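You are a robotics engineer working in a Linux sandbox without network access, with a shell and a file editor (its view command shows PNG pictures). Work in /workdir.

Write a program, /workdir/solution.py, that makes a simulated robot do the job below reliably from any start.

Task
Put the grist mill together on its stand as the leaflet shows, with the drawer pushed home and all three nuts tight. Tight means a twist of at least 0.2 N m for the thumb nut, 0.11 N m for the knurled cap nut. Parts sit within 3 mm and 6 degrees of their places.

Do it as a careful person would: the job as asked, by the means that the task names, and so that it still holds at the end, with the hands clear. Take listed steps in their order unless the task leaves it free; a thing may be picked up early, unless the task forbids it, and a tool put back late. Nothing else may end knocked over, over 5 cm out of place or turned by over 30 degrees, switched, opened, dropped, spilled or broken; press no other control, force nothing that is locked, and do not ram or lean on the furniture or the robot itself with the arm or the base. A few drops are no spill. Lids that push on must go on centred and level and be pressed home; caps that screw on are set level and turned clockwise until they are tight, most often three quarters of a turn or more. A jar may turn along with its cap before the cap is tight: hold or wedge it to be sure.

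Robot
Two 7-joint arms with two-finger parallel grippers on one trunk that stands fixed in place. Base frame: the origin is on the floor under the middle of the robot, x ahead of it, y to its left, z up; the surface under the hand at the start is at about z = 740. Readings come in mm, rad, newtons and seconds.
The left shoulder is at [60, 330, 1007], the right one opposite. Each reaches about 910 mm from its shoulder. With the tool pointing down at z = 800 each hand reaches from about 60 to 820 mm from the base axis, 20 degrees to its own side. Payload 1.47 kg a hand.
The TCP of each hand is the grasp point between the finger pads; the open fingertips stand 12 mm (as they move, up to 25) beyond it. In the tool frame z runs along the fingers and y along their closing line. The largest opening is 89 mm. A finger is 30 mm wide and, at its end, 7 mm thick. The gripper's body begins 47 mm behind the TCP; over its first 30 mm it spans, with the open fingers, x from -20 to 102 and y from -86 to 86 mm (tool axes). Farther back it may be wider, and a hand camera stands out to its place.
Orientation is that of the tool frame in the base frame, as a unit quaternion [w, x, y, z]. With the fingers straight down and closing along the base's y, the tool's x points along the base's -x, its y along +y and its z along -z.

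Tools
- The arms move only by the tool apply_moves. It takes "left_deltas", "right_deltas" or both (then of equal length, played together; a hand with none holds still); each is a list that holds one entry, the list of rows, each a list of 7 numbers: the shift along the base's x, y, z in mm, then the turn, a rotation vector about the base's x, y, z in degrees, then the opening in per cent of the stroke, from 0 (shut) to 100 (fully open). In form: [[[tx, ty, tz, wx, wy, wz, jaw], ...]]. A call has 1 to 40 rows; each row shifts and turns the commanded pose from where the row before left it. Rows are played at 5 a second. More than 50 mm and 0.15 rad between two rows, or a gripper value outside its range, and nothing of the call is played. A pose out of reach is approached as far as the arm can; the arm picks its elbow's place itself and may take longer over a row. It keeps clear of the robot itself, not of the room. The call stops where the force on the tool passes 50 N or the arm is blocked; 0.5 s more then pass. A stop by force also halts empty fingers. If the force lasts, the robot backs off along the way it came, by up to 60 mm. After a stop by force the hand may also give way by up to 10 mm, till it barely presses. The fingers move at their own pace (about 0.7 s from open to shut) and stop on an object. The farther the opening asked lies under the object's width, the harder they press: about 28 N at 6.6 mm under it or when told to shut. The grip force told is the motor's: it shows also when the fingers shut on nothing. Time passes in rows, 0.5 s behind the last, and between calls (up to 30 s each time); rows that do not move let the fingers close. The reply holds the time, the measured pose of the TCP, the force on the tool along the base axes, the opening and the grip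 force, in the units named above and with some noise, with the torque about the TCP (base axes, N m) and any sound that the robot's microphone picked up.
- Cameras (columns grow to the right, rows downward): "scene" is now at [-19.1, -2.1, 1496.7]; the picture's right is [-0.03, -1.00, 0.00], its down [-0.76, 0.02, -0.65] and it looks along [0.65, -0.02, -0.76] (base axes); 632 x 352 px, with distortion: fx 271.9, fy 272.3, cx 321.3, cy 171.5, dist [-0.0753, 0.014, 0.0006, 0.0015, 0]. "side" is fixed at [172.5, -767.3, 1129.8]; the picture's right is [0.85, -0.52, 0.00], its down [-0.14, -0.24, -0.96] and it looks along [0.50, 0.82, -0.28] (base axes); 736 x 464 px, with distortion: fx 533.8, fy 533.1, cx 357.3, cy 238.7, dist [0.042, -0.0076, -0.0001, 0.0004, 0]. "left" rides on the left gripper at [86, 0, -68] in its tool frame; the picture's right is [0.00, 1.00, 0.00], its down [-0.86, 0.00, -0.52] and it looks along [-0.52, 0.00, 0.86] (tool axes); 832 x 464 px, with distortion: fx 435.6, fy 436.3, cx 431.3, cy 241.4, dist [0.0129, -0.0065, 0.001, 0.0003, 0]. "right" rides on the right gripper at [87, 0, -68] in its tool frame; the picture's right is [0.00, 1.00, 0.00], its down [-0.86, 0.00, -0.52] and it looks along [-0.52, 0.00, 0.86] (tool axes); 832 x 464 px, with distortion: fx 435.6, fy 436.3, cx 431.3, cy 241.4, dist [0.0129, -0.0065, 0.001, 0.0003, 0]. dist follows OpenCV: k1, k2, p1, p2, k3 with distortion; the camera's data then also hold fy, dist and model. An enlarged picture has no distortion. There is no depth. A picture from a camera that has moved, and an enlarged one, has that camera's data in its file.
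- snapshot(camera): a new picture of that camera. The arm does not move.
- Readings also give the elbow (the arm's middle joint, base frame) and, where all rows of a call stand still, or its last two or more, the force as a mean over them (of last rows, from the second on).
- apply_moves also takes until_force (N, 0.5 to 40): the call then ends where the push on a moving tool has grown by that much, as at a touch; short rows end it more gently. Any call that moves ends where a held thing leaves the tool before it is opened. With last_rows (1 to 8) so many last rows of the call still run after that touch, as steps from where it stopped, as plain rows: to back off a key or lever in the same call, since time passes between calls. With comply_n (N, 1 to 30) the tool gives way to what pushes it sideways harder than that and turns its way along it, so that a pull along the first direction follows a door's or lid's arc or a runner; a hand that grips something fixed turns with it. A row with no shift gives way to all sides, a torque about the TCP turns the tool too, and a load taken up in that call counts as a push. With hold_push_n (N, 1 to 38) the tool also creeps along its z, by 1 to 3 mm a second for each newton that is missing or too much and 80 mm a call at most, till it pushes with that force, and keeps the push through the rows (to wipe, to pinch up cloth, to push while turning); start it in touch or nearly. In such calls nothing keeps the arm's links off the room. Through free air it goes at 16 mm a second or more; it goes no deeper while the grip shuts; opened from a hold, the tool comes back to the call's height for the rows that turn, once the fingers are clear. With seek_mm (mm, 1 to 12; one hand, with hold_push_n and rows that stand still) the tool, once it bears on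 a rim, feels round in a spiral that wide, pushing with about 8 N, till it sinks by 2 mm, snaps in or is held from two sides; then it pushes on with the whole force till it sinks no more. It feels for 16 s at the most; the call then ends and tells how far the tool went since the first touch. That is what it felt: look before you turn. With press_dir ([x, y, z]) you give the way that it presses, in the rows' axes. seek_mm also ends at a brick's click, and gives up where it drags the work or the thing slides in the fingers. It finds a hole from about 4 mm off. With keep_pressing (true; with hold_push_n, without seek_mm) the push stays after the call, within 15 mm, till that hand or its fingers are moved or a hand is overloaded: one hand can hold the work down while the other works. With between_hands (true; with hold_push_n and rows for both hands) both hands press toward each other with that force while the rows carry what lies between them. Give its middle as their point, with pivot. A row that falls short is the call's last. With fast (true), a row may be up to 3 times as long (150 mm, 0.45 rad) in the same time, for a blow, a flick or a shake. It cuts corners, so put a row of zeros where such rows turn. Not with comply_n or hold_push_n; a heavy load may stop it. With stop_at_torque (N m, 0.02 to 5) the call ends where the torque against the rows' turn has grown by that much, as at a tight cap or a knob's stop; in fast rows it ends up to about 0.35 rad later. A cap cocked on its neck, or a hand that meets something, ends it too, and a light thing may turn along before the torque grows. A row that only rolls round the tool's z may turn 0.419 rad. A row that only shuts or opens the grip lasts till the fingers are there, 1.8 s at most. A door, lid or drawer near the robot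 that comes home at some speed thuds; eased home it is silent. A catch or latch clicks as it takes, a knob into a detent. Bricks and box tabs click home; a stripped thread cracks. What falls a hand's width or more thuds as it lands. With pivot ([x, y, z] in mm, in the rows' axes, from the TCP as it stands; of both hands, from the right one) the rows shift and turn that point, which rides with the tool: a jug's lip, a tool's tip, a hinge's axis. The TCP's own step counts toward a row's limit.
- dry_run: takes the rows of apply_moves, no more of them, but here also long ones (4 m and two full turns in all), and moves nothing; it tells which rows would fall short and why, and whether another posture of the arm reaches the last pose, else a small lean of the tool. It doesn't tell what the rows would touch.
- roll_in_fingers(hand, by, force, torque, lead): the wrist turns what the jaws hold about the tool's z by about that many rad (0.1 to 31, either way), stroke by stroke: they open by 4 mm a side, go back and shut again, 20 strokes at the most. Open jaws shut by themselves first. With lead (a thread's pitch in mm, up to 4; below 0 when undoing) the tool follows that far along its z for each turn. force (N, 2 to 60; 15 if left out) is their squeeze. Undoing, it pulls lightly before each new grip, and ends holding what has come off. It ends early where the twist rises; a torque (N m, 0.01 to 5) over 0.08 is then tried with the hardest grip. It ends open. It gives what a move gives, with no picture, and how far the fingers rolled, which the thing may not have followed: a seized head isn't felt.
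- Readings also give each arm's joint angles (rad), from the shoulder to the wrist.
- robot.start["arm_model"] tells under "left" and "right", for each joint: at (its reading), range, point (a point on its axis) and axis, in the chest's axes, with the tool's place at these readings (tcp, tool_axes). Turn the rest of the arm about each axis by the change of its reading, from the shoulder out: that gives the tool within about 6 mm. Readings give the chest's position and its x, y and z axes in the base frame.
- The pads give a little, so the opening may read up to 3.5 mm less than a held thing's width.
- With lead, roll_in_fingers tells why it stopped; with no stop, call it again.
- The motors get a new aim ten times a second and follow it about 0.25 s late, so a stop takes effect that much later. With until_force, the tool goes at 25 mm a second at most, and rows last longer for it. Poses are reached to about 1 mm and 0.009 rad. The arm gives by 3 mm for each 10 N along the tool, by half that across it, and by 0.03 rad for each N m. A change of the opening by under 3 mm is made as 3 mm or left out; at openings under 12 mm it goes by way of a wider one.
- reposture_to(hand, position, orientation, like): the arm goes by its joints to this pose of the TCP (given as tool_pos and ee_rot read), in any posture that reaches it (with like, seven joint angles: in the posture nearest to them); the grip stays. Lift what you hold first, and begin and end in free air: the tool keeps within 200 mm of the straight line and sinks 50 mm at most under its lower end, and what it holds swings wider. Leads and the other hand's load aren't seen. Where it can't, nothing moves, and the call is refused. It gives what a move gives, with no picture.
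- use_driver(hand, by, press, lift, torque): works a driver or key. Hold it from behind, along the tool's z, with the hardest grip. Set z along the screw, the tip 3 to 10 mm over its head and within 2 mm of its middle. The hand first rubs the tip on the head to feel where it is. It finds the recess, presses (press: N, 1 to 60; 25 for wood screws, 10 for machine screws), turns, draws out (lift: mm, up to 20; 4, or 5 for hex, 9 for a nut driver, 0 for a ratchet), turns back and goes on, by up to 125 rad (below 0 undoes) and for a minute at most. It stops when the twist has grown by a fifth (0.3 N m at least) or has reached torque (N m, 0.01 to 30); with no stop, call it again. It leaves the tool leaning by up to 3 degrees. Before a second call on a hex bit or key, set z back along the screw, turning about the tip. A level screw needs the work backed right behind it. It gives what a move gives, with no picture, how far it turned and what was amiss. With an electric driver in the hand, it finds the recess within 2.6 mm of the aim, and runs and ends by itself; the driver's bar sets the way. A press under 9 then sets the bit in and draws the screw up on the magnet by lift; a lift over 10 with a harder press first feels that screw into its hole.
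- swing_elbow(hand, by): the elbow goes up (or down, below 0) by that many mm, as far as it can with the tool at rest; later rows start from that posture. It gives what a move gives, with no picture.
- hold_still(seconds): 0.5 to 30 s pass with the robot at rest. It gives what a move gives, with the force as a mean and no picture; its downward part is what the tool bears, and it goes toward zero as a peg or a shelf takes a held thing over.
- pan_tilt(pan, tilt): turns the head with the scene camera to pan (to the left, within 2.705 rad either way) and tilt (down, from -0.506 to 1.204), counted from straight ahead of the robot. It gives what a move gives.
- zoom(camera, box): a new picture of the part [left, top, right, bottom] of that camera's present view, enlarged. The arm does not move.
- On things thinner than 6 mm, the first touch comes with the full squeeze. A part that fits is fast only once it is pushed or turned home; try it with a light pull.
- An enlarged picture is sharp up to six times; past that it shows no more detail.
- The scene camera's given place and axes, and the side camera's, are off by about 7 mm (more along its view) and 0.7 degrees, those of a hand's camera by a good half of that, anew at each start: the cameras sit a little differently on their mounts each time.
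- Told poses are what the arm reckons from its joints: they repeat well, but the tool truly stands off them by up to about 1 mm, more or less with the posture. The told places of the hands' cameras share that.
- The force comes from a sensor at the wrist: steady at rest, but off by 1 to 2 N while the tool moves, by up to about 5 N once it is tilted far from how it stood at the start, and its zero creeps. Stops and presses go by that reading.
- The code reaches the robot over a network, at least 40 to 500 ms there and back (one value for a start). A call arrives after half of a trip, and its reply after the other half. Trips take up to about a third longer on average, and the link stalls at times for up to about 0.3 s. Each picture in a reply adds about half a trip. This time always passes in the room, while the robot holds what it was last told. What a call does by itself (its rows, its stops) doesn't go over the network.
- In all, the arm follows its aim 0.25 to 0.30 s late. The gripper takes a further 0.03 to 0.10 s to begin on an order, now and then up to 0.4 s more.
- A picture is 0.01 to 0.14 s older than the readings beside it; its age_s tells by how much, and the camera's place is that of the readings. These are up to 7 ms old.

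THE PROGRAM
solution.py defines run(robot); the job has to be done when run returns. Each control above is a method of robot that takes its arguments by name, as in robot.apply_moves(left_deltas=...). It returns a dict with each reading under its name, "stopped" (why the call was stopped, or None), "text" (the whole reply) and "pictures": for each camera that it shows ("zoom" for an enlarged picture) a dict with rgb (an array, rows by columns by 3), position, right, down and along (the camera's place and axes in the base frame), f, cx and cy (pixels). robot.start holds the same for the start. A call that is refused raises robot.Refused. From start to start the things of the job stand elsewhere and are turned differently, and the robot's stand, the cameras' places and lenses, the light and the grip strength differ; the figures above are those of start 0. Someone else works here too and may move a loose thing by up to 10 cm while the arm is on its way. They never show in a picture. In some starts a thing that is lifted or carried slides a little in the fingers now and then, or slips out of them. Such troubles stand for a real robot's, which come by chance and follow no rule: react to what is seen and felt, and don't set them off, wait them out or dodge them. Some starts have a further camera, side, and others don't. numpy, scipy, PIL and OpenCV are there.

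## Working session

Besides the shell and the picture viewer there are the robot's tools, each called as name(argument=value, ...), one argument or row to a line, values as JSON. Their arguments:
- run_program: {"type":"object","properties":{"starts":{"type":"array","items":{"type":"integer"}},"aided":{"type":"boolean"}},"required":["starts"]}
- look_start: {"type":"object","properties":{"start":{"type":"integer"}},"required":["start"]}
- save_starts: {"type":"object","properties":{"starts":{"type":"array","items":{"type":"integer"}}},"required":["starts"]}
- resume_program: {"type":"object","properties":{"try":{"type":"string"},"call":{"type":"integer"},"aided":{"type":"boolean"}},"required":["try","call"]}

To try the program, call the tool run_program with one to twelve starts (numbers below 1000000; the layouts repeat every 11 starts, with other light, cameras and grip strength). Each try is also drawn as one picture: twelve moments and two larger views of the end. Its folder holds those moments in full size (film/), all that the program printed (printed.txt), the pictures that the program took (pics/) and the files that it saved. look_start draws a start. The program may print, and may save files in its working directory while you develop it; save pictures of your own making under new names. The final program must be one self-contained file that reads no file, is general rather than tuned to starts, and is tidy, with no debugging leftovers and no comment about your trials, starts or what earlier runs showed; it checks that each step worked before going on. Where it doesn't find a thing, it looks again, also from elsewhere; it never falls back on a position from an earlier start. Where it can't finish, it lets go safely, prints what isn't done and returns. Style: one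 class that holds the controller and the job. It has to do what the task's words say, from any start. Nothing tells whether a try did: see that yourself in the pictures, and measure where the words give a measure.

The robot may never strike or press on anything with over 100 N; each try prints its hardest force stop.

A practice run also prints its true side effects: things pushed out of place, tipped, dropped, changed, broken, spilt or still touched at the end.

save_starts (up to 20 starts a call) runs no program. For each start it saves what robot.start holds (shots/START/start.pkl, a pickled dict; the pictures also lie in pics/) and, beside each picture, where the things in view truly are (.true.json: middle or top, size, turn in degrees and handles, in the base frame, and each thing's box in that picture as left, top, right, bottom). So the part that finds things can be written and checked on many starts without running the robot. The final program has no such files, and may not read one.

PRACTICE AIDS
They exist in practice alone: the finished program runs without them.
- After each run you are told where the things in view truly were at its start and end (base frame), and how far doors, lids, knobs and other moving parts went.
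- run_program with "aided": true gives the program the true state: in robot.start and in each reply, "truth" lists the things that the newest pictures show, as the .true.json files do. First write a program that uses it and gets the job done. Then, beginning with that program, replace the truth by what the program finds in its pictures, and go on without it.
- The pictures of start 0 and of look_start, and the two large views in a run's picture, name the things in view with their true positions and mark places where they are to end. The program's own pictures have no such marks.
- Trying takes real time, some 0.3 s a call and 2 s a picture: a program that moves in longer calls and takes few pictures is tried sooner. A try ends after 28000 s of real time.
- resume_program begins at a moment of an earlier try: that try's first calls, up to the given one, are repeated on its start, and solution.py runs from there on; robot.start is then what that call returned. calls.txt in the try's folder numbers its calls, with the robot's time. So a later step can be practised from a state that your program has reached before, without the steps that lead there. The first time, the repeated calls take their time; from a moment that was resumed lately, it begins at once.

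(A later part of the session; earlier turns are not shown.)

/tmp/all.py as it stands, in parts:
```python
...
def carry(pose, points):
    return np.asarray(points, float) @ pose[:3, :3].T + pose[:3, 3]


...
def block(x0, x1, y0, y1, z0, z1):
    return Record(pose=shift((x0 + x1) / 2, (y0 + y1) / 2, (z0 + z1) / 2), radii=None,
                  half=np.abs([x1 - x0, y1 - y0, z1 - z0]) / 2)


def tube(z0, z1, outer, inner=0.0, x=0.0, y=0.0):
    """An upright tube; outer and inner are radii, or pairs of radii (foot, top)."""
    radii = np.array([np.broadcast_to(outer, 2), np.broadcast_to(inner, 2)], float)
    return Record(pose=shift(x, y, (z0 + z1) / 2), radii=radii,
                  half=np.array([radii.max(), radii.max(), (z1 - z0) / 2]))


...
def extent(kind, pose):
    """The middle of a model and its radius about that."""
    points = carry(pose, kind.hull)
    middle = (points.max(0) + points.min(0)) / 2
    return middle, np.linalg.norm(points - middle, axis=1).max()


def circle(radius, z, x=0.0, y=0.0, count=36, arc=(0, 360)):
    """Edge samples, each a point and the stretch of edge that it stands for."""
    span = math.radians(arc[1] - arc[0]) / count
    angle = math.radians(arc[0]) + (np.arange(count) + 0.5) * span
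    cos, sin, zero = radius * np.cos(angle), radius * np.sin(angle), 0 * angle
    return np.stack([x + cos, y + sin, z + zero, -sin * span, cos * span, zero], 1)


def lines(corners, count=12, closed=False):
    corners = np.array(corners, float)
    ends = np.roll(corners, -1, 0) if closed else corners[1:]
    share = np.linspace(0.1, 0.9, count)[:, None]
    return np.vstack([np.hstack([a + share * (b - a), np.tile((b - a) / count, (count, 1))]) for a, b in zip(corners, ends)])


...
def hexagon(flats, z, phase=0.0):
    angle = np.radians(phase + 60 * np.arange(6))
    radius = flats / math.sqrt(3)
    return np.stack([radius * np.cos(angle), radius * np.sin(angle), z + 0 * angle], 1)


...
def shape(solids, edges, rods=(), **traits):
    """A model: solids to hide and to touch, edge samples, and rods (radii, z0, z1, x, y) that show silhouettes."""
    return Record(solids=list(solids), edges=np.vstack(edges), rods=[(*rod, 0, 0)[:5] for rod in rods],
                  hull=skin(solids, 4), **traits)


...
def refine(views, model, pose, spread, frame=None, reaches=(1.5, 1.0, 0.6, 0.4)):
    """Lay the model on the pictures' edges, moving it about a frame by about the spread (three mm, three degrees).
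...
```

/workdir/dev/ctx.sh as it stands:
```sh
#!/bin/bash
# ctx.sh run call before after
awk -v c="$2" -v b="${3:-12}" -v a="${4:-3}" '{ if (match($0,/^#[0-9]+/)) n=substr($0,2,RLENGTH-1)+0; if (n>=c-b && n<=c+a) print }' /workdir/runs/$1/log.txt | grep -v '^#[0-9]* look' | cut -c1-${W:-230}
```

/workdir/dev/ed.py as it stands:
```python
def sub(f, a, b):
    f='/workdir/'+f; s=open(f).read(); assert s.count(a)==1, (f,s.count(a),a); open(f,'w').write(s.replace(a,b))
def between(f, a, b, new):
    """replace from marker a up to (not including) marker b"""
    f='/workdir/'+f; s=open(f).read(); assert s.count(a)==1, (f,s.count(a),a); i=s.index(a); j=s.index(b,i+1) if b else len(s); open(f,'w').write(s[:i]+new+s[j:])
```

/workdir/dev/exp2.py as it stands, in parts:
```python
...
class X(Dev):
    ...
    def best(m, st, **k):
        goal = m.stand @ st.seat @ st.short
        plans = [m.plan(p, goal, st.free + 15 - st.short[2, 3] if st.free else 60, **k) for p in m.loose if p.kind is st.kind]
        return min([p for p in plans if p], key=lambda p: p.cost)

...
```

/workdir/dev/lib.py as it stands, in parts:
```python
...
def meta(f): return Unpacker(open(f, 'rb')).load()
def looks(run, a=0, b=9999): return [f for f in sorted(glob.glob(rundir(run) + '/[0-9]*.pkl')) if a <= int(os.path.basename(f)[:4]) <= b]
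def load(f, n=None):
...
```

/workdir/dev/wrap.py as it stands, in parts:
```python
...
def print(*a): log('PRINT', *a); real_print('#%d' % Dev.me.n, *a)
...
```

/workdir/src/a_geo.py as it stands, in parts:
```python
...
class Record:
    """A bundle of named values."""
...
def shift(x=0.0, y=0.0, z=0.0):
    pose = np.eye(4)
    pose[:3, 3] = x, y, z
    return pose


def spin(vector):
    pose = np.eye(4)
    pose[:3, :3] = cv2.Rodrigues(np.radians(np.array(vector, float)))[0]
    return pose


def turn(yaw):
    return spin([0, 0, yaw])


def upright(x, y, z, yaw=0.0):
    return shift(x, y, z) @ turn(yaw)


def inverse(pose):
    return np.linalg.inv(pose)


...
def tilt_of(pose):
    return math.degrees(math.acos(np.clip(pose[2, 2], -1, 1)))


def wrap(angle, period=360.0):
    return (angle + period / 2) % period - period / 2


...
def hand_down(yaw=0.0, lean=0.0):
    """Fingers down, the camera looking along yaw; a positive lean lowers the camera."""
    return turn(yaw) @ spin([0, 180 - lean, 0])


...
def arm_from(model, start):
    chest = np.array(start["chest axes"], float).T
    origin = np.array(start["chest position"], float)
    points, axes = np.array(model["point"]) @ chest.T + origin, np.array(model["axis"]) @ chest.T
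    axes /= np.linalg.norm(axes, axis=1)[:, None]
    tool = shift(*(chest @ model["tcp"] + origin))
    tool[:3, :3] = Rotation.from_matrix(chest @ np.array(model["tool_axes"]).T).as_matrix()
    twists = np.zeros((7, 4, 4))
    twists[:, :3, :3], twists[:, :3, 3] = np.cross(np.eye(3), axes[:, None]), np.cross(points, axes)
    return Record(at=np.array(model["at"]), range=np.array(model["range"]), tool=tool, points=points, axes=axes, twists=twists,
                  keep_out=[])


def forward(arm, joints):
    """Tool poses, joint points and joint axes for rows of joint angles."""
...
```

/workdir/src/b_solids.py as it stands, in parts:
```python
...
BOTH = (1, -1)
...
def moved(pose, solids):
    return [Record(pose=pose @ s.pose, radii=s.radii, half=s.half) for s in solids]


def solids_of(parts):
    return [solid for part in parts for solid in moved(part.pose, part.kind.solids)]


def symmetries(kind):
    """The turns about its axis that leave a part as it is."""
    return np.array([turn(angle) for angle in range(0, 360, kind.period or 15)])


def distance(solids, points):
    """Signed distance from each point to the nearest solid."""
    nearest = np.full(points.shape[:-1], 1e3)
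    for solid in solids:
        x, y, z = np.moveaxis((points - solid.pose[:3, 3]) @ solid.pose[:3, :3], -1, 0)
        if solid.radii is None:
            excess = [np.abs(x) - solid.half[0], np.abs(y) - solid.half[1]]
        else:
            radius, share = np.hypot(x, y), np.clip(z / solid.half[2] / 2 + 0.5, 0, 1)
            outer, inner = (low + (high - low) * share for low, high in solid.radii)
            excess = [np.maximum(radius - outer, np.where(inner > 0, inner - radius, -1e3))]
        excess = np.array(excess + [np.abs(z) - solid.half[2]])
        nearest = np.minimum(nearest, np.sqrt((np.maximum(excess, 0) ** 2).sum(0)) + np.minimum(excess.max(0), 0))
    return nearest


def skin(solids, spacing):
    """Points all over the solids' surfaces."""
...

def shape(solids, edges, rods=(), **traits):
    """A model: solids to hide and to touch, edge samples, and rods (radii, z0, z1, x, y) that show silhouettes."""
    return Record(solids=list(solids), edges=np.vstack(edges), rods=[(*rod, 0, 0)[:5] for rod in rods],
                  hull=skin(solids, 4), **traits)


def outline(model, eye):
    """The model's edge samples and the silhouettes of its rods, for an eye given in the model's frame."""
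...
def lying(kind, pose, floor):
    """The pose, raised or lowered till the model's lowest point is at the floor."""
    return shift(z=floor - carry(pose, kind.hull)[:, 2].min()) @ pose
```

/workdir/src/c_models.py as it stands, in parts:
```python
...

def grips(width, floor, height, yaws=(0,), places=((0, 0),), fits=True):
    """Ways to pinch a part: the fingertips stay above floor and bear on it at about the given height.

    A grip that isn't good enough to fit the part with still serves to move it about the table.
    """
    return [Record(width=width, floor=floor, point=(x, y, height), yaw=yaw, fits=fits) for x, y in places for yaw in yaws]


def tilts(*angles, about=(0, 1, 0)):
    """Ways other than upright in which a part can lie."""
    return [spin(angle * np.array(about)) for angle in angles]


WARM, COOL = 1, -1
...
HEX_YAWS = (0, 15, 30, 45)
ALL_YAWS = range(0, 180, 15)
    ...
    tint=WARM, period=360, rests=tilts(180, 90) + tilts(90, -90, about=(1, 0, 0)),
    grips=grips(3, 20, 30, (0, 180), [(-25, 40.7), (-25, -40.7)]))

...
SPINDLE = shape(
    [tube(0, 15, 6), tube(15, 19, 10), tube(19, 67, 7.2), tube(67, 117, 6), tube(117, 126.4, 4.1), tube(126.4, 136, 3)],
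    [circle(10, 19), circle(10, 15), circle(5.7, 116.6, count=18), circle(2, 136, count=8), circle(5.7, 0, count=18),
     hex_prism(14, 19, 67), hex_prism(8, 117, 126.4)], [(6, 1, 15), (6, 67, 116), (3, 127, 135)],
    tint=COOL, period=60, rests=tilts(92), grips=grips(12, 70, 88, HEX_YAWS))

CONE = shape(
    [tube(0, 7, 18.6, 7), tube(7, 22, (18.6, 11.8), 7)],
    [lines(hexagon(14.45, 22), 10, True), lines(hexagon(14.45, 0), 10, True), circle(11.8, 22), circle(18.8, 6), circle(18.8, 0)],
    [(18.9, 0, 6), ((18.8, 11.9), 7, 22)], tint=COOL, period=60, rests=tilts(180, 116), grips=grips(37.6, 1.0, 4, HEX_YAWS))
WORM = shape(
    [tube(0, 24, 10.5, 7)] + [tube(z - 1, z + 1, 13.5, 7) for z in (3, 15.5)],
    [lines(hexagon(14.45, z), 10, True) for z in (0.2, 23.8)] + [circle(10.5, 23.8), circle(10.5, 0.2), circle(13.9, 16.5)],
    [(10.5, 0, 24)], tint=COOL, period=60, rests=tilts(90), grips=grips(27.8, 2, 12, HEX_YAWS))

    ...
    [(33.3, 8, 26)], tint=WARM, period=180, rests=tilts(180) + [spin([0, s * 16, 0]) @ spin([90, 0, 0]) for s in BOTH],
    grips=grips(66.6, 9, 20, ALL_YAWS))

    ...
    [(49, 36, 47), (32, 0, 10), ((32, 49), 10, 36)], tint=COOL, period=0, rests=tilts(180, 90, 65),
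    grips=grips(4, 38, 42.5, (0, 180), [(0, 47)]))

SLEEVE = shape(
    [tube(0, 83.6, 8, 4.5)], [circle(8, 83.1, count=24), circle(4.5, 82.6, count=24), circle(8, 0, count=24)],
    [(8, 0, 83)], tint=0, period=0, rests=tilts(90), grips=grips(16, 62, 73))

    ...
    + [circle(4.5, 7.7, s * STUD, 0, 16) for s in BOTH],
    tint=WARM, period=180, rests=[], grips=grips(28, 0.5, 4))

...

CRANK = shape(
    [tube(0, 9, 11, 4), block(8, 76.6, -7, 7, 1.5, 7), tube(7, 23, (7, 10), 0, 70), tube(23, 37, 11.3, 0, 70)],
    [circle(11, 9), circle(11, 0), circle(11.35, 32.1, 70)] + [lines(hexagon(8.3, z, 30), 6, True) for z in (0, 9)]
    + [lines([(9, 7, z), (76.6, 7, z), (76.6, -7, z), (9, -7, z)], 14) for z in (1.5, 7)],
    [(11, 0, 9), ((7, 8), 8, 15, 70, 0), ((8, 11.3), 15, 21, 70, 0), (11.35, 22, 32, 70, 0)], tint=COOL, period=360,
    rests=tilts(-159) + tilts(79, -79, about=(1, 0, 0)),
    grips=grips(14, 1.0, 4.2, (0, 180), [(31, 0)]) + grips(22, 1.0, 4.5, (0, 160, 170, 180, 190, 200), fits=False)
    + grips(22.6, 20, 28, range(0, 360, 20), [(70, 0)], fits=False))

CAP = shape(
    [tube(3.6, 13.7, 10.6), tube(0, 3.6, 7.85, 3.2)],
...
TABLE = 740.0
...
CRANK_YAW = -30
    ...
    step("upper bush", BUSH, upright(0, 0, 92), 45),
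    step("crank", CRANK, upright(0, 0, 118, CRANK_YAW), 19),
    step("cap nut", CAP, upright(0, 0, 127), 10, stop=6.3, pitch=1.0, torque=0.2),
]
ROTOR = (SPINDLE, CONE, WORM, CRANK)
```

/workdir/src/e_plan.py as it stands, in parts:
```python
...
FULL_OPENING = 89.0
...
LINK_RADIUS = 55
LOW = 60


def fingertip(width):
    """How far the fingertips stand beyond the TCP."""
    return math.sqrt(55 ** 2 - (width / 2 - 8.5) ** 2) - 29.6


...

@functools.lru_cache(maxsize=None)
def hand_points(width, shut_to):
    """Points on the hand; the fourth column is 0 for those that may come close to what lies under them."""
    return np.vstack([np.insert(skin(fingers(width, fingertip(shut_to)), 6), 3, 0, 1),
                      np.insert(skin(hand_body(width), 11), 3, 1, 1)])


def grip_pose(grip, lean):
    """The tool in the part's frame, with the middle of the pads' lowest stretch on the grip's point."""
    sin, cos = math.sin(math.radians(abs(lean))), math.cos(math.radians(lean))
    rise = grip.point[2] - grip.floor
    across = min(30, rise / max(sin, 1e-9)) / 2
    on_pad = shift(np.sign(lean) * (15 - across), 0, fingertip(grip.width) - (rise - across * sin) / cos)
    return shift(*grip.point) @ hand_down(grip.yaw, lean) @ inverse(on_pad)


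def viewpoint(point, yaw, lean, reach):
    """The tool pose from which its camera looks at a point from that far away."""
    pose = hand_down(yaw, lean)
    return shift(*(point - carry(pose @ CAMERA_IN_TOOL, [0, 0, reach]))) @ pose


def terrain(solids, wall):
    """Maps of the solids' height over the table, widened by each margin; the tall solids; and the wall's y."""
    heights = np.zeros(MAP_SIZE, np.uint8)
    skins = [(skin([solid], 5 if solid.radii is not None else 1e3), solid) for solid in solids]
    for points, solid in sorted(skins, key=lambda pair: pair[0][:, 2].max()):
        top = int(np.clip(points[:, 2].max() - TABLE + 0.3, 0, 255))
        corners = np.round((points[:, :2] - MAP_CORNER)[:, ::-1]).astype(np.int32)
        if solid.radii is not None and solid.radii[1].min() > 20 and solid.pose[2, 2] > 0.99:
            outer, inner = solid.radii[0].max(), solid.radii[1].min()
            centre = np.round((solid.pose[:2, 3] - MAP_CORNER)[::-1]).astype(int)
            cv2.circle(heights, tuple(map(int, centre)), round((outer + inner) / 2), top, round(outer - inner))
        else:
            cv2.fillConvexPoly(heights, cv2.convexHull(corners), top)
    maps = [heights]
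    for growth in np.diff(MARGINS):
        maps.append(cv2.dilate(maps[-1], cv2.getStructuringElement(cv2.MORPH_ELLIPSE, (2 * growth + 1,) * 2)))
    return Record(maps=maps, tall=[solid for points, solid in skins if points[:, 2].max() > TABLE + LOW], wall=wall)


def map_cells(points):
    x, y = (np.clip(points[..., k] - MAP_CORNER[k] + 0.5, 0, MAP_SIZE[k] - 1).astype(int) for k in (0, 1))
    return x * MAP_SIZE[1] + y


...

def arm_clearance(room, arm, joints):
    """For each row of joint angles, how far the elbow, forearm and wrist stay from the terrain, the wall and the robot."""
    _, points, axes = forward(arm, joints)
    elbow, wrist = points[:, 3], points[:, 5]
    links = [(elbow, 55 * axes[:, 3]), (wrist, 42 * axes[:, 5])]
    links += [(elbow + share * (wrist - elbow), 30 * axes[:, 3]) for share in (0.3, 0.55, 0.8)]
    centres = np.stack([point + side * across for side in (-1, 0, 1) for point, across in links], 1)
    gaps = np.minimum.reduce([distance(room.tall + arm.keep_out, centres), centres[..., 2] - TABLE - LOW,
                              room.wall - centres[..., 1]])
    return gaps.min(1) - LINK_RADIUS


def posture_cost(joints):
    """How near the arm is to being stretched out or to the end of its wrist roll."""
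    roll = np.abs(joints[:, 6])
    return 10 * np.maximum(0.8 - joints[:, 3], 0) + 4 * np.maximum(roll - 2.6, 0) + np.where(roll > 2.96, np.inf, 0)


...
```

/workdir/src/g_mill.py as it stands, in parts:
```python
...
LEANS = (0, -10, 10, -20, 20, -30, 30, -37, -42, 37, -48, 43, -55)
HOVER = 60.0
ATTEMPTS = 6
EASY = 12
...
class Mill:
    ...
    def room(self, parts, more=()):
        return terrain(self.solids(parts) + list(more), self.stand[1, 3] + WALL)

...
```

View /workdir/v/a.png

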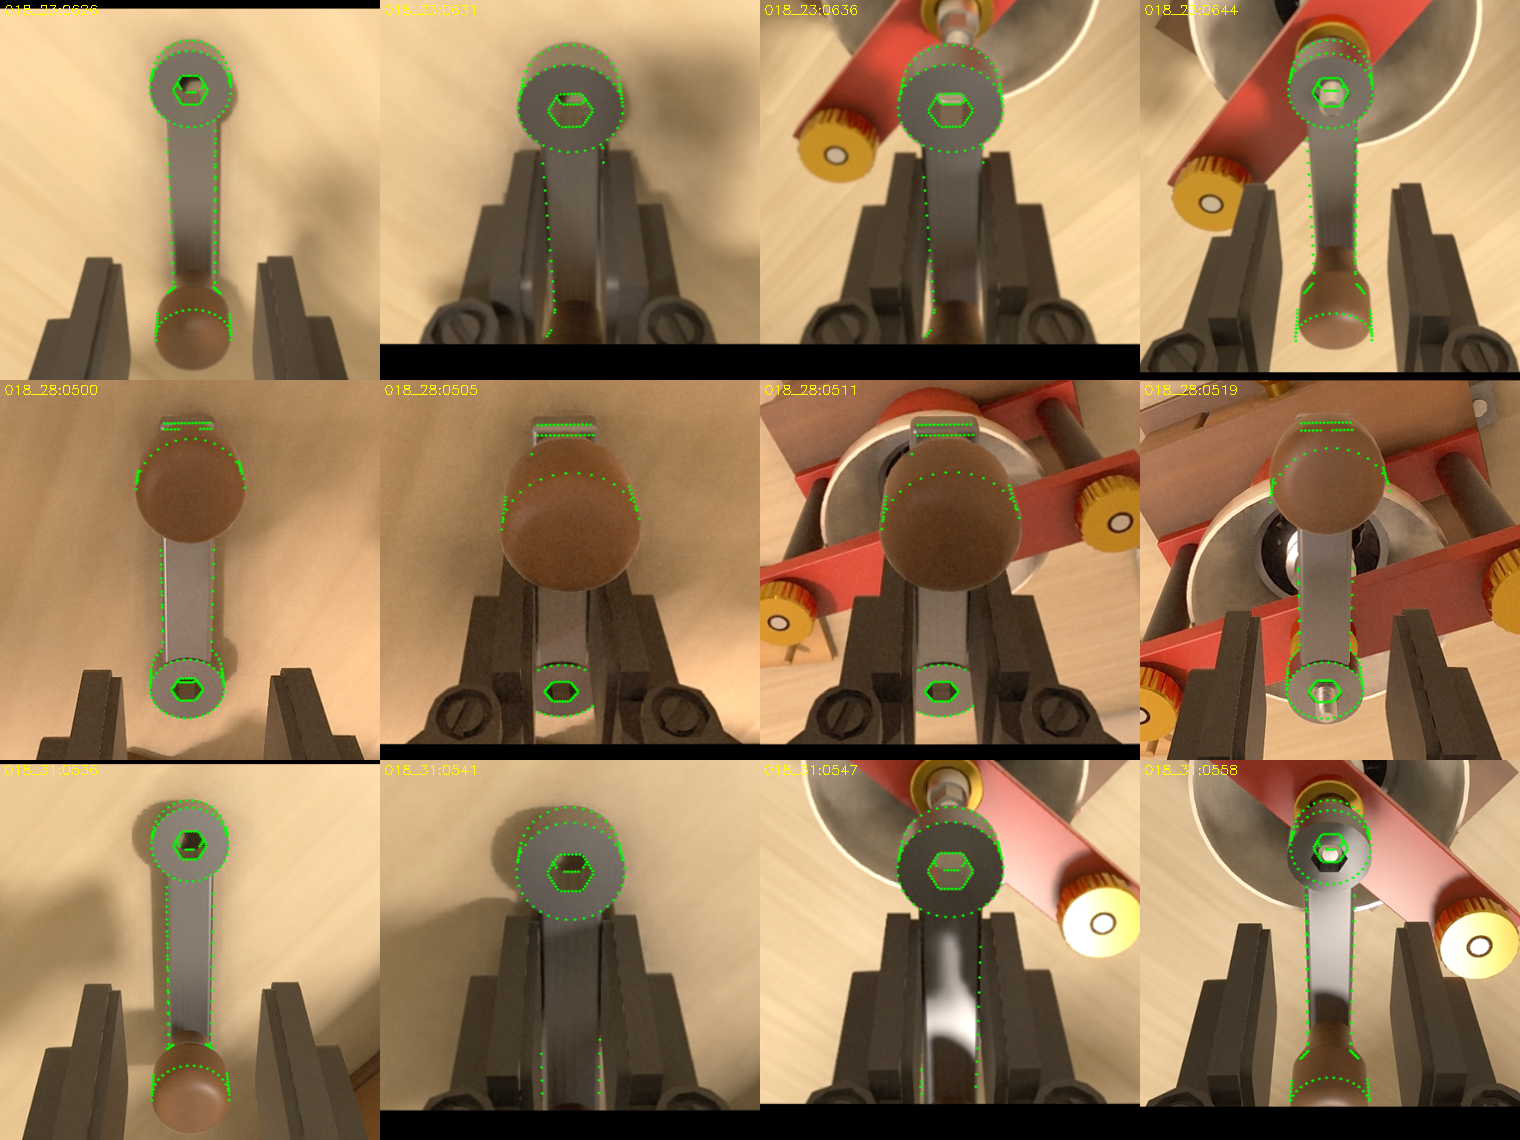

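```bash
cd /workdir; export OMP_NUM_THREADS=1 OPENBLAS_NUM_THREADS=1; cat > dev/t_crank2.py <<'E'
import sys; sys.path.insert(0,'/workdir/dev')
from lib import *
S=[]
for d in sorted(glob.glob('/workdir/runs/018_*')+glob.glob('/workdir/runs/017_*')):
    for f in sorted(glob.glob(d+'/[0-9]*.pkl')):
        m=meta(f)
        if m['tag']!='fit the crank': continue
        fits=[x for x in m['fits'] if x[0]=='crank']
        t=[t for t in m['truth'] if 'crank' in t['name']]
        if fits and t and fits[0][1][2,3]<745 and fits[0][2]>.6: S.append((load(f),fits[0][1],np.array(t[0]['centre'])))
def model(h1=9,h2=7,h3=1.5,h4=0,L=76.6,kx=70,R=11,hw=7,hx=8.3):
    return shape([tube(0, h1, R, 4), block(8, L, -hw, hw, h3, h2), tube(h2, 23+h4, (7, 10), 0, kx), tube(23+h4, 37+h4, 11.3, 0, kx)],
    [circle(R, h1), circle(R, 0), circle(11.35, 32.1+h4, kx)] + [lines(hexagon(hx, z, 30), 6, True) for z in (0, h1)]
    + [lines([(9, hw, z), (L, hw, z), (L, -hw, z), (9, -hw, z)], 14) for z in (h3, h2)],
    [(R, 0, h1), ((7, 8), 8+h4, 15+h4, kx, 0), ((8, 11.3), 15+h4, 21+h4, kx, 0), (11.35, 22+h4, 32+h4, kx, 0)])
def test(**k):
    M=model(**k); sc=[]; E=[]
    for v,P,c in S:
        r=refine([v],M,P,[3,3,0,0,0,3]); sc.append(r.score)
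        side=np.sign((v.camera[:3,3]-carry(P,[31,0,0]))@P[:3,0]); E.append((side,(c-extent(M,r.pose)[0])@P[:3,0]))
    E=np.array(E); return np.mean(sc),E[E[:,0]<0,1].mean(),E[E[:,0]>0,1].mean()
p=dict(h1=9,h2=7,h3=1.5,h4=0,L=76.6,kx=70,R=11,hw=7,hx=8.3); best=test(**p); print(len(S),best)
for step in (1,.5,.5,.25):
    for k in p:
        for s in (1,-1):
            q=dict(p); q[k]+=s*step*(.3 if k in ('R','hw','hx') else 1); r=test(**q)
            if r[0]>best[0]: p,best=q,r; break
    print(p,np.round(best,3),flush=True)
E
python3 dev/t_crank2.py
```

```text
17 (np.float64(0.7019846841730543), np.float64(-0.49925333672948297), np.float64(1.1832575393321165))
{'h1': 10, 'h2': 7, 'h3': 2.5, 'h4': 1, 'L': 75.6, 'kx': 70, 'R': 11, 'hw': 7.3, 'hx': 8.3} [ 0.77 -0.1   0.09]
{'h1': 10, 'h2': 6.5, 'h3': 2.5, 'h4': 1, 'L': 75.6, 'kx': 70, 'R': 11, 'hw': 7.1499999999999995, 'hx': 8.450000000000001} [ 0.78 -0.1   0.06]
{'h1': 10, 'h2': 6.0, 'h3': 2.5, 'h4': 1, 'L': 75.6, 'kx': 70, 'R': 11, 'hw': 7.1499999999999995, 'hx': 8.450000000000001} [ 0.79 -0.1   0.07]
{'h1': 10, 'h2': 6.0, 'h3': 2.5, 'h4': 1.25, 'L': 75.6, 'kx': 70, 'R': 11, 'hw': 7.1499999999999995, 'hx': 8.450000000000001} [ 0.79 -0.1   0.06]
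```

```bash
cd /workdir; export OMP_NUM_THREADS=1 OPENBLAS_NUM_THREADS=1; python3 - <<'E'
import sys; sys.path.insert(0,'dev')
from lib import *
for r in ('018_start23','018_start25','018_start28'):
    T={}
    for f in looks(r):
        for t in meta(f)['truth']:
            if abs(t['centre'][0]-650)<90 and t['foot_top_z'][0]>745: T[t['name']+('L' if 'sleeve' in t['name'] and t['centre'][1]>0 else '')]=t
    print(r,[(n,np.array(t['foot_top_z'])-798,t['tilt']) for n,t in T.items()])
E
W=170 dev/ctx.sh 018_start24 614 72 0 | grep -v 'fit crank 0.[0-2]' | cut -c1-150 | tail -60
```

```text
018_start23 [('mill spindle', array([  0., 137.]), 0), ('spacer sleeve', array([ 8., 92.]), 0), ('bridge bar', array([ 92., 100.]), 0), ('grits drawer', array([-52., -12.]), 0), ('sieve ring', array([ 0., 11.]), 0), ('brass bush', array([ 0., 16.]), 0), ('cone burr', array([20., 42.]), 0), ('feed worm', array([42., 66.]), 0), ('burr housing', array([ 0., 36.]), 0), ('ring burr', array([23., 45.]), 0), ('enamel hopper', array([36., 83.]), 0), ('spacer sleeveL', array([ 8., 92.]), 0), ('thumb nut', array([100., 113.]), 0), ('mill crank', array([117., 155.]), 0)]
018_start25 [('mill spindle', array([  0., 137.]), 1), ('spacer sleeve', array([ 8., 92.]), 0), ('bridge bar', array([ 92., 100.]), 0), ('grits drawer', array([-52., -12.]), 0), ('sieve ring', array([ 0., 11.]), 0), ('brass bush', array([ 92., 108.]), 0), ('cone burr', array([20., 43.]), 1), ('feed worm', array([42., 66.]), 1), ('burr housing', array([ 0., 36.]), 0), ('ring burr', array([23., 45.]), 0), ('enamel hopper', array([36., 83.]), 0), ('spacer sleeveL', array([ 8., 92.]), 0), ('thumb nut', array([100., 113.]), 0), ('mill crank', array([116., 155.]), 1), ('knurled cap nut', array([127., 142.]), 1)]
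018_start28 [('bridge bar', array([ 92., 100.]), 0), ('grits drawer', array([-52., -12.]), 0), ('sieve ring', array([ 0., 11.]), 0), ('brass bush', array([ 0., 16.]), 0), ('mill spindle', array([  0., 137.]), 0), ('cone burr', array([20., 42.]), 0), ('feed worm', array([42., 66.]), 0), ('burr housing', array([ 0., 36.]), 0), ('ring burr', array([23., 45.]), 0), ('enamel hopper', array([36., 83.]), 0), ('spacer sleeveL', array([ 8., 92.]), 0), ('spacer sleeve', array([ 8., 92.]), 0), ('thumb nut', array([100., 113.]), 0), ('mill crank', array([117., 155.]), 0)]
    fit crank 0.85 d [-0.4  0.3  0. ] r[-4.6 -3.9 -0.6]
#552 t1265 apply r[0. 0. 0. 0. 0. 0.]  -> [ 589.1  -30.1 1043.6] w36.0 F[-0.3, 0.6, -0.2] j7 0.86 
#553 t1269 repos r  -> [627.4 -26.9 998.7] w36.4 F[-0.2, 0.6, -0.1] j7 -1.73 
#554 t1271 apply r[ -0.   -3.1 -41.8   8.    0.    0.3] until_f=6 -> [627.3 -29.6 957.4] w36.0 F[-0.8, 0.7, 0.1] j7 -1.77 
#555 t1273 apply r[0. 0. 0. 0. 0. 0.]  -> [627.5 -29.8 956.7] w20.8 F[-0.3, 0.6, 0.3] j7 -1.77 
#556 t1277 apply r[   0.    0.    0.    0.   -0. -100.] stop_at=0.15 -> [627.3 -29.3 956.4] w20.8 F[-0.4, 1.2, -0.4] j7 -0.12 
#557 t1281 apply r[   0.    0.    0.    0.   -0. -100.] stop_at=0.15 -> [627.6 -29.6 956.2] w20.8 F[-0.3, 0.9, -0.3] j7 1.53 
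#558 t1283 apply r[0. 0. 0. 0. 0. 0.]  -> [627.7 -29.8 957. ] w28.8 F[-0.5, 0.5, 0.1] j7 1.53 
#559 t1285 apply r[ 0.   3.1 41.8 -8.   0.   0.2] until_f=15 -> [627.2 -27.  998.3] w28.8 F[-0.5, 0.7, -0.1] j7 1.59 
#560 t1288 repos r  -> [ 588.6  -29.3 1043.6] w28.8 F[0.0, 0.4, 0.0] j7 0.85 
    fit crank 0.72 d [-0.2 -0.3  0. ] r[-0.8 -0.2 -0.6]
#563 t1292 apply r[0. 0. 0. 0. 0. 0.]  -> [ 589.   -29.7 1043.6] w36.0 F[-0.3, 0.6, -0.1] j7 0.85 
#564 t1295 repos r  -> [627.7 -26.9 999. ] w36.0 F[-0.8, 0.6, -0.1] j7 -1.72 
#565 t1298 apply r[ -0.   -3.1 -41.8   8.    0.    0.3] until_f=6 -> [628.1 -30.2 957.1] w36.0 F[-0.3, 0.7, 0.0] j7 -1.78 
#566 t1299 apply r[0. 0. 0. 0. 0. 0.]  -> [627.4 -29.5 956.5] w22.0 F[-0.7, 0.6, -0.2] j7 -1.78 
#567 t1304 apply r[   0.    0.    0.    0.   -0. -100.] stop_at=0.15 -> [627.3 -29.7 956.3] w22.0 F[-0.4, 1.0, -1.5] j7 -0.12 
#568 t1307 apply r[   0.    0.    0.    0.   -0. -100.] stop_at=0.15 -> [627.3 -29.9 956.3] w22.0 F[-0.9, 1.0, -1.7] j7 1.53 
#569 t1309 apply r[0. 0. 0. 0. 0. 0.]  -> [627.4 -30.2 957.9] w29.6 F[-0.5, 0.8, -0.1] j7 1.53 
#570 t1311 apply r[ 0.   3.1 41.8 -8.   0.   0.2] until_f=15 -> [627.4 -26.8 999.9] w29.6 F[-0.3, 0.5, -0.1] j7 1.60 
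#571 t1314 repos r  -> [ 588.9  -30.4 1044.2] w29.6 F[-0.1, 0.8, -0.4] j7 0.84 
    fit crank 0.75 d [-0.3  0.   0. ] r[-1.  -0.3 -0.5]
#574 t1318 apply r[0. 0. 0. 0. 0. 0.]  -> [ 588.8  -30.2 1044.1] w35.6 F[-0.5, 0.6, 0.3] j7 0.85 
#575 t1322 repos r  -> [628.1 -26.8 999.1] w35.6 F[-0.3, 0.6, -0.1] j7 -1.73 
#576 t1324 apply r[ -0.   -3.1 -41.8   8.    0.    0.3] until_f=6 -> [628.1 -30.1 957.5] w35.6 F[-0.2, 0.8, 0.3] j7 -1.78 
#577 t1325 apply r[0. 0. 0. 0. 0. 0.]  -> [628.2 -30.3 957.4] w21.2 F[-0.4, 0.9, 0.3] j7 -1.78 
#578 t1329 apply r[   0.    0.    0.    0.   -0. -100.] stop_at=0.15 -> [627.9 -30.2 957.2] w21.2 F[-0.6, 0.6, 0.0] j7 -0.11 
#579 t1333 apply r[   0.    0.    0.    0.   -0. -100.] stop_at=0.15 -> [627.7 -29.6 956.9] w21.2 F[-0.7, 1.1, 0.3] j7 1.54 
#580 t1334 apply r[0. 0. 0. 0. 0. 0.]  -> [627.7 -29.7 956.9] w29.2 F[-0.5, 0.9, 0.3] j7 1.53 
#581 t1336 apply r[ 0.   3.1 41.8 -8.   0.   0.2] until_f=15 -> [627.9 -26.2 998.5] w29.2 F[-0.3, 0.8, 0.0] j7 1.60 
#582 t1338 repos r  -> [ 588.1  -29.7 1043.9] w29.2 F[-0.2, 0.8, 0.1] j7 0.85 
    fit crank 0.76 d [ 0.4 -0.4  0. ] r[-1.4 -0.4  0. ]
#585 t1342 apply r[0. 0. 0. 0. 0. 0.]  -> [ 588.9  -30.  1043.8] w36.4 F[-0.4, 0.5, 0.3] j7 0.85 
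#586 t1346 repos r  -> [628.2 -26.2 998.7] w36.4 F[0.2, 1.1, 0.1] j7 -1.73 
#587 t1348 apply r[ -0.   -3.1 -41.8   8.    0.    0.3] until_f=6 -> [627.7 -30.  957.7] w36.4 F[-0.2, 0.7, 0.6] j7 -1.77 
#588 t1350 apply r[0. 0. 0. 0. 0. 0.]  -> [627.6 -30.  957.3] w22.0 F[-0.4, 0.7, 0.8] j7 -1.77 
#589 t1354 apply r[   0.    0.    0.    0.   -0. -100.] stop_at=0.15 -> [627.9 -30.4 956.8] w22.0 F[-1.0, -0.1, 0.2] j7 -0.12 
#590 t1358 apply r[   0.    0.    0.    0.   -0. -100.] stop_at=0.15 -> [628.  -29.9 956.4] w22.0 F[-1.0, 0.7, 0.4] j7 1.53 
#591 t1360 apply r[0. 0. 0. 0. 0. 0.]  -> [627.3 -29.6 957. ] w30.0 F[0.0, 0.6, 0.3] j7 1.53 
#592 t1362 apply r[ 0.   3.1 41.8 -8.   0.   0.2] until_f=15 -> [626.7 -26.2 998.7] w30.0 F[-0.1, 1.0, 0.1] j7 1.60 
#593 t1365 repos r  -> [ 588.7  -30.4 1043.6] w30.0 F[-0.3, 0.1, 0.4] j7 0.84 
    fit crank 0.77 d [ 0.3 -0.4  0. ] r[-2.6 -0.7  0.1]
#596 t1368 apply r[0. 0. 0. 0. 0. 0.]  -> [ 588.7  -30.1 1043.4] w36.0 F[0.1, 0.4, 0.6] j7 0.84 
#597 t1372 repos r  -> [627.6 -27.2 998.3] w36.0 F[-0.6, 0.9, 0.3] j7 -1.74 
#598 t1375 apply r[ -0.   -3.1 -41.8   8.    0.    0.3] until_f=6 -> [627.2 -29.6 957.2] w36.0 F[-0.2, 0.8, 0.3] j7 -1.78 
#599 t1376 apply r[0. 0. 0. 0. 0. 0.]  -> [627.3 -29.8 957. ] w21.6 F[-0.1, 0.4, -0.1] j7 -1.78 
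#600 t1380 apply r[   0.    0.    0.    0.   -0. -100.] stop_at=0.15 -> [627.9 -30.  956.9] w21.6 F[-0.6, 0.6, 0.3] j7 -0.13 
#601 t1384 apply r[   0.    0.    0.    0.   -0. -100.] stop_at=0.15 -> [627.5 -29.8 956.6] w21.2 F[-0.1, 0.2, 0.1] j7 1.54 
#602 t1385 apply r[0. 0. 0. 0. 0. 0.]  -> [627.5 -29.7 956.6] w29.2 F[0.1, 0.6, 0.3] j7 1.54 
#603 t1387 apply r[ 0.   3.1 41.8 -8.   0.   0.2] until_f=15 -> [627.1 -27.2 998.3] w29.2 F[-0.2, 0.7, 0.0] j7 1.60 
#604 t1389 repos r  -> [ 588.9  -29.8 1044. ] w29.2 F[0.0, 0.5, 0.5] j7 0.85 
    fit crank 0.78 d [-0.4  0.6  0. ] r[-3.1 -0.8 -0.3]
#607 t1393 apply r[0. 0. 0. 0. 0. 0.]  -> [ 589.2  -30.1 1043.9] w36.4 F[-0.4, 0.5, 0.1] j7 0.85 
#608 t1397 repos r  -> [627.6 -26.6 997.9] w36.4 F[0.2, 0.2, 0.5] j7 -1.74 
#609 t1399 apply r[ -0.   -3.1 -41.8   8.    0.    0.3] until_f=6 -> [627.6 -29.7 956.5] w36.4 F[0.0, 0.6, 0.5] j7 -1.77 
#610 t1401 apply r[0. 0. 0. 0. 0. 0.]  -> [627.7 -30.  956.6] w22.0 F[-0.1, 0.7, 0.3] j7 -1.77 
#611 t1405 apply r[   0.    0.    0.    0.   -0. -100.] stop_at=0.15 -> [627.2 -30.1 956.5] w22.0 F[-0.2, 1.2, -1.0] j7 -0.12 
#612 t1409 apply r[   0.    0.    0.    0.   -0. -100.] stop_at=0.15 -> [627.3 -30.2 956.2] w22.0 F[-0.2, 0.9, -1.0] j7 1.53 
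#613 t1410 apply r[0. 0. 0. 0. 0. 0.]  -> [627.8 -29.9 958.1] w30.0 F[0.1, 0.7, 0.3] j7 1.54 
#614 t1413 apply r[ 0.   3.1 41.8 -8.   0.   0.2] until_f=15 -> [627.8 -26.9 999.3] w30.0 F[0.2, 0.7, 0.2] j7 1.60 
PRINT tighten the cap nut: the crank doesn't come to its place
```

```bash
cd /workdir; export OMP_NUM_THREADS=1 OPENBLAS_NUM_THREADS=1; python3 - <<'E'
import sys; sys.path.insert(0,'dev')
from ed import *
# ---- geometry
sub('src/a_geo.py','''def upright(x, y, z, yaw=0.0):''','''def spin_onto(a, b):
    """The shortest turn that takes one direction to another."""
    axis = np.cross(a, b)
    size = np.linalg.norm(axis) + 1e-12
    return spin(axis / size * math.degrees(math.atan2(size, np.dot(a, b))))


def upright(x, y, z, yaw=0.0):''')
sub('src/a_geo.py','''def wrap(angle, period=360.0):''','''def standing(pose):
    return tilt_of(pose) < 1


def wrap(angle, period=360.0):''')
sub('src/a_geo.py',''', twists=twists,
                  keep_out=[])''',''', twists=twists)''')
sub('src/b_solids.py','''def solids_of(parts):''','''def rod(a, b, radius):
    return moved(shift(*a) @ spin_onto([0, 0, 1], b - a), [tube(-radius, np.linalg.norm(b - a) + radius, radius)])


def solids_of(parts):''')
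between('src/b_solids.py','def symmetries(kind):','def distance(','''@functools.lru_cache(maxsize=None)
def symmetries(kind):
    """The turns that leave a part as it is."""
    flips = [np.eye(4)] + kind.reversible * [shift(z=kind.hull[:, 2].max()) @ spin([180, 0, 0])]
    return np.array([turn(angle) @ flip for flip in flips for angle in range(0, 360, kind.period or 15)])


''')
sub('src/b_solids.py','''def shape(solids, edges, rods=(), **traits):''','''def shape(solids, edges, rods=(), reversible=False, **traits):''')
sub('src/b_solids.py','''hull=skin(solids, 4), **traits)''','''hull=skin(solids, 4), reversible=reversible, **traits)''')
# ---- models
between('src/c_models.py','def grips(','def tilts(','''def grips(width, floor, height, yaws=(0,), places=((0, 0),), fits=True, flat=False):
    """Ways to pinch a part, each along the y of a frame: the fingertips bear on it at about that height and stay above floor.

    A grip that isn't good enough to fit the part with still serves to move it about the table.
    """
    return [Record(width=width, frame=upright(x, y, height, yaw), depth=height - floor, fits=fits, flat=flat)
            for x, y in places for yaw in yaws]


''')
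sub('src/c_models.py','''grips=grips(3, 20, 30, (0, 180), [(-25, 40.7), (-25, -40.7)]))''','''grips=grips(3, 20, 30, (0, 180), [(-25, 40.7), (-25, -40.7)], flat=True) + grips(84.4, 12, 20, (0, 180), fits=False)
    + grips(3, 20, 30, (0, 180), [(20, 40.7), (20, -40.7)], fits=False) + grips(3, 20, 30, (90, 270), [(46, 0)], fits=False))''')
sub('src/c_models.py','''rests=tilts(92), grips=grips(12, 70, 88, HEX_YAWS))''','''rests=tilts(92), grips=grips(12, 70, 88, HEX_YAWS) + grips(12, 97, 107, HEX_YAWS, fits=False))''')
sub('src/c_models.py','''period=60, rests=tilts(90), grips=grips(27.8''','''period=60, reversible=True, rests=tilts(90), grips=grips(27.8''')
sub('src/c_models.py','''grips=grips(66.6, 9, 20, ALL_YAWS))''','''grips=grips(66.6, 9, 20, ALL_YAWS) + grips(24, 0.7, 3.5, (0, 180), [(58, 0)], fits=False)
    + grips(8.8, 25, 31, (90, 270), [(28.9, 0)], fits=False))''')
sub('src/c_models.py','''grips=grips(4, 38, 42.5, (0, 180), [(0, 47)]))''','''grips=grips(4, 38, 42.5, (0, 180), [(0, 47)]) + grips(64, 0.7, 2, fits=False))''')
sub('src/c_models.py','''period=0, rests=tilts(90), grips=grips(16, 62, 73))''','''period=0, reversible=True, rests=tilts(90), grips=grips(16, 62, 73) + grips(16, 40, 50, fits=False))''')
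sub('src/c_models.py','''period=180, rests=[], grips=grips(28, 0.5, 4))''','''period=180, reversible=True, rests=[],
    grips=grips(28, 0.5, 4, flat=True) + grips(28, 0.5, 4, (0, 180), [(45, 0)], fits=False))''')
between('src/c_models.py','CRANK = shape(','CAP = shape(','''CRANK = shape(
    [tube(0, 10, 11, 4), block(8, 76, -7, 7, 2.5, 7), tube(7, 24, (7, 10), 0, 70), tube(24, 38, 11.3, 0, 70)],
    [circle(11, 10), circle(11, 0), circle(11.35, 33.2, 70)] + [lines(hexagon(8.4, z, 30), 6, True) for z in (0, 10)]
    + [lines([(9, 7.1, z), (75.8, 7.1, z), (75.8, -7.1, z), (9, -7.1, z)], 14) for z in (2.5, 6.5)],
    [(11, 0, 10), ((7, 8), 9, 16, 70, 0), ((8, 11.3), 16, 22, 70, 0), (11.35, 23, 33, 70, 0)], tint=COOL, period=360,
    rests=tilts(-159) + tilts(79, -79, about=(1, 0, 0)),
    grips=grips(14, 1.0, 4.5, (0, 180), [(30, 0)], flat=True) + grips(22, 1.0, 5, (0, 160, 180, 200), fits=False)
    + grips(22.6, 21, 29, range(0, 360, 30), [(70, 0)], fits=False))

''')
sub('src/c_models.py','upright(0, 0, 118, CRANK_YAW), 19)','upright(0, 0, 117, CRANK_YAW), 20)')
sub('src/c_models.py','''ROTOR = (SPINDLE, CONE, WORM, CRANK)''','''ROTOR = (SPINDLE, CONE, WORM, CRANK)
LANKY = (SPINDLE, SLEEVE)''')
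# ---- planning
sub('src/e_plan.py','''LOW = 60
''','''LOW = 60
TRUNK = [block(-100, 10, -45, 45, 0, 1600)] + [tube(0, 1080, 65, 0, 60, s * 330) for s in BOTH]
HAND_CENTRES = np.array([(0, 0, -150), (80, 0, -85), (0, 0, -20)])
''')
between('src/e_plan.py','def grip_pose(','def viewpoint(','''def opening_for(width):
    return min(FULL_OPENING, round(width + 14))


def grip_pose(grip, lean):
    """The tool in the part's frame, with the middle of the pads' lowest stretch on the grip's point."""
    sin, cos = math.sin(math.radians(abs(lean))), math.cos(math.radians(lean))
    across = min(30, grip.depth / max(sin, 1e-9)) / 2
    on_pad = shift(np.sign(lean) * (15 - across), 0, fingertip(grip.width) - (grip.depth - across * sin) / cos)
    return grip.frame @ hand_down(0, lean) @ inverse(on_pad)


def grips_offered(part):
    """The grips on a part; if it lies, those with about a level closing line, each tipped about that line to face upward."""
    if standing(part.pose):
        return part.kind.grips
    floor, offered = carry(part.pose, part.kind.hull)[:, 2].min(), {}
    frames = [(grip, part.pose @ one @ grip.frame) for grip in part.kind.grips for one in symmetries(part.kind)]
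    frames.sort(key=lambda pair: abs(pair[1][2, 1]))
    for grip, frame in frames:
        slope, tipped = abs(frame[2, 1]), math.degrees(math.atan2(frame[2, 0], frame[2, 2]))
        depth = min(8, frame[2, 3] - floor - 1.2 - slope * (grip.width / 2 + 14))
        if slope < abs(frames[0][1][2, 1]) + 0.3 and depth > 1.5:
            tipped_grip = Record(**{**vars(grip), "frame": grip.frame @ spin([0, tipped, 0]), "depth": depth})
            offered.setdefault((grip, round(tipped / 30) % 12), tipped_grip)
    return list(offered.values())


def can_pinch(kind, grip, hold, entry):
    """Whether the open hand gets to a hold from so far back along its fingers, and shuts there, without meeting the part."""
    wide, shut = (hand_points(width, grip.width)[:, :3] for width in (opening_for(grip.width), grip.width + 2))
    return distance(kind.solids, carry(hold, np.vstack([wide, wide - [0, 0, entry], shut]))).min() > 0.3


def clamped(in_hand, grip):
    """A held part's pose in the tool; flat faces lie midway between the jaws and parallel to them."""
    if not grip.flat:
        return in_hand
    frame = in_hand @ grip.frame
    (x, y, z), normal = frame[:3, 3], frame[:3, 1] * np.sign(frame[1, 1])
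    return shift(x, 0, z) @ spin_onto(normal, [0, 1, 0]) @ shift(-x, -y, -z) @ in_hand


def placings(kind, hold, points, spots):
    """Poses in which a part in some hold can be let go at the spots, as nearly upright as the table lets the hand, with costs."""
    middle, releases = shift(*extent(kind, np.eye(4))[0] * [1, 1, 0]), []
    axis = hold[:3, 1] * [1, 1, 0] / np.hypot(*hold[:2, 1])
    for tip in {s * tip for tip in (0, 20, 35, 50, 65, 80, 90, 120, 150, 180) for s in BOTH}:
        pose = lying(kind, middle @ spin(tip * axis) @ inverse(middle), 0)
        drop = max(0, 0.4 - (carry(pose @ hold, points[:, :3])[:, 2] - 4 * points[:, 3]).min())
        if drop < 8:
            releases.append((abs(tip) / 2 + drop, shift(z=drop) @ pose))
    releases.sort(key=lambda release: release[0])
    turns = [one for one in symmetries(kind) if one[2, 2] > 0][::2 if kind.period == 0 else 1]
    return [(cost + spot.cost, spot.pose @ one @ pose) for cost, pose in releases[:3] for spot in spots for one in turns]


''')
sub('src/e_plan.py','''    """Maps of the solids' height over the table, widened by each margin; the tall solids; and the wall's y."""''',
'''    """Maps of the solids' height over the table, widened by each margin and by a link's radius; the tall solids; the wall's y."""''')
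sub('src/e_plan.py','''    return Record(maps=maps, tall=''','''    low = cv2.dilate(np.minimum(heights, LOW), np.ones((2 * LINK_RADIUS + 1,) * 2, np.uint8))
    return Record(maps=maps, low=low, tall=''')
between('src/e_plan.py','def arm_clearance(','def posture_cost(','''def lift_for(room, part):
    """How far a part has to rise to be clear of what stands within its outline."""
    points = carry(part.pose, part.kind.hull)
    within = points.mean(0) + np.linspace(0, 1, 5)[:, None, None] * (points - points.mean(0))
    return max(HOVER, TABLE + room.maps[1].ravel()[map_cells(within)].max() + 15 - points[:, 2].min())


def arm_solids(arm, joints):
    tools, points, _ = forward(arm, joints)
    shoulder, elbow, wrist = points[0, [1, 3, 5]]
    return rod(shoulder, elbow, 60) + rod(elbow, wrist, 55) + moved(tools[0], [block(-70, 125, -100, 100, -310, 30)])


def arm_clearance(room, arm, joints):
    """For each row of joint angles, how far the links stay from the terrain and the wall, and they and the hand from the robot."""
    tools, points, axes = forward(arm, joints)
    elbow, wrist = points[:, 3], points[:, 5]
    links = [(elbow, 55 * axes[:, 3]), (wrist, 42 * axes[:, 5])]
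    links += [(elbow + share * (wrist - elbow), 30 * axes[:, 3]) for share in (0.3, 0.55, 0.8)]
    centres = np.stack([point + side * across for side in (-1, 0, 1) for point, across in links], 1)
    hand = HAND_CENTRES @ tools[:, :3, :3].transpose(0, 2, 1) + tools[:, None, :3, 3]
    gaps = np.hstack([distance(room.tall, centres), distance(arm.keep_out, np.hstack([centres, hand])),
                      centres[..., 2] - TABLE - room.low.ravel()[map_cells(centres)], room.wall - centres[..., 1]])
    return gaps.min(1) - LINK_RADIUS


''')
sub('src/e_plan.py','LOW = 60\n','LOW = 60\nHOVER = 60.0\n')
sub('src/g_mill.py','HOVER = 60.0\n','')
E
grep -n "def stances" -A 18 src/e_plan.py | head -5
```

```text
178:def stances(room, arm, tools, points, lift):
179-    """What it costs to take each of some tool poses, by room and reach, and the posture that far above it."""
180-    flat = tools.reshape(-1, 4, 4)
181-    least = clearance_cost(hand_clearance(room, flat, points))
182-    costs, joints = np.full(len(flat), np.inf), np.zeros((len(flat), 7))
```

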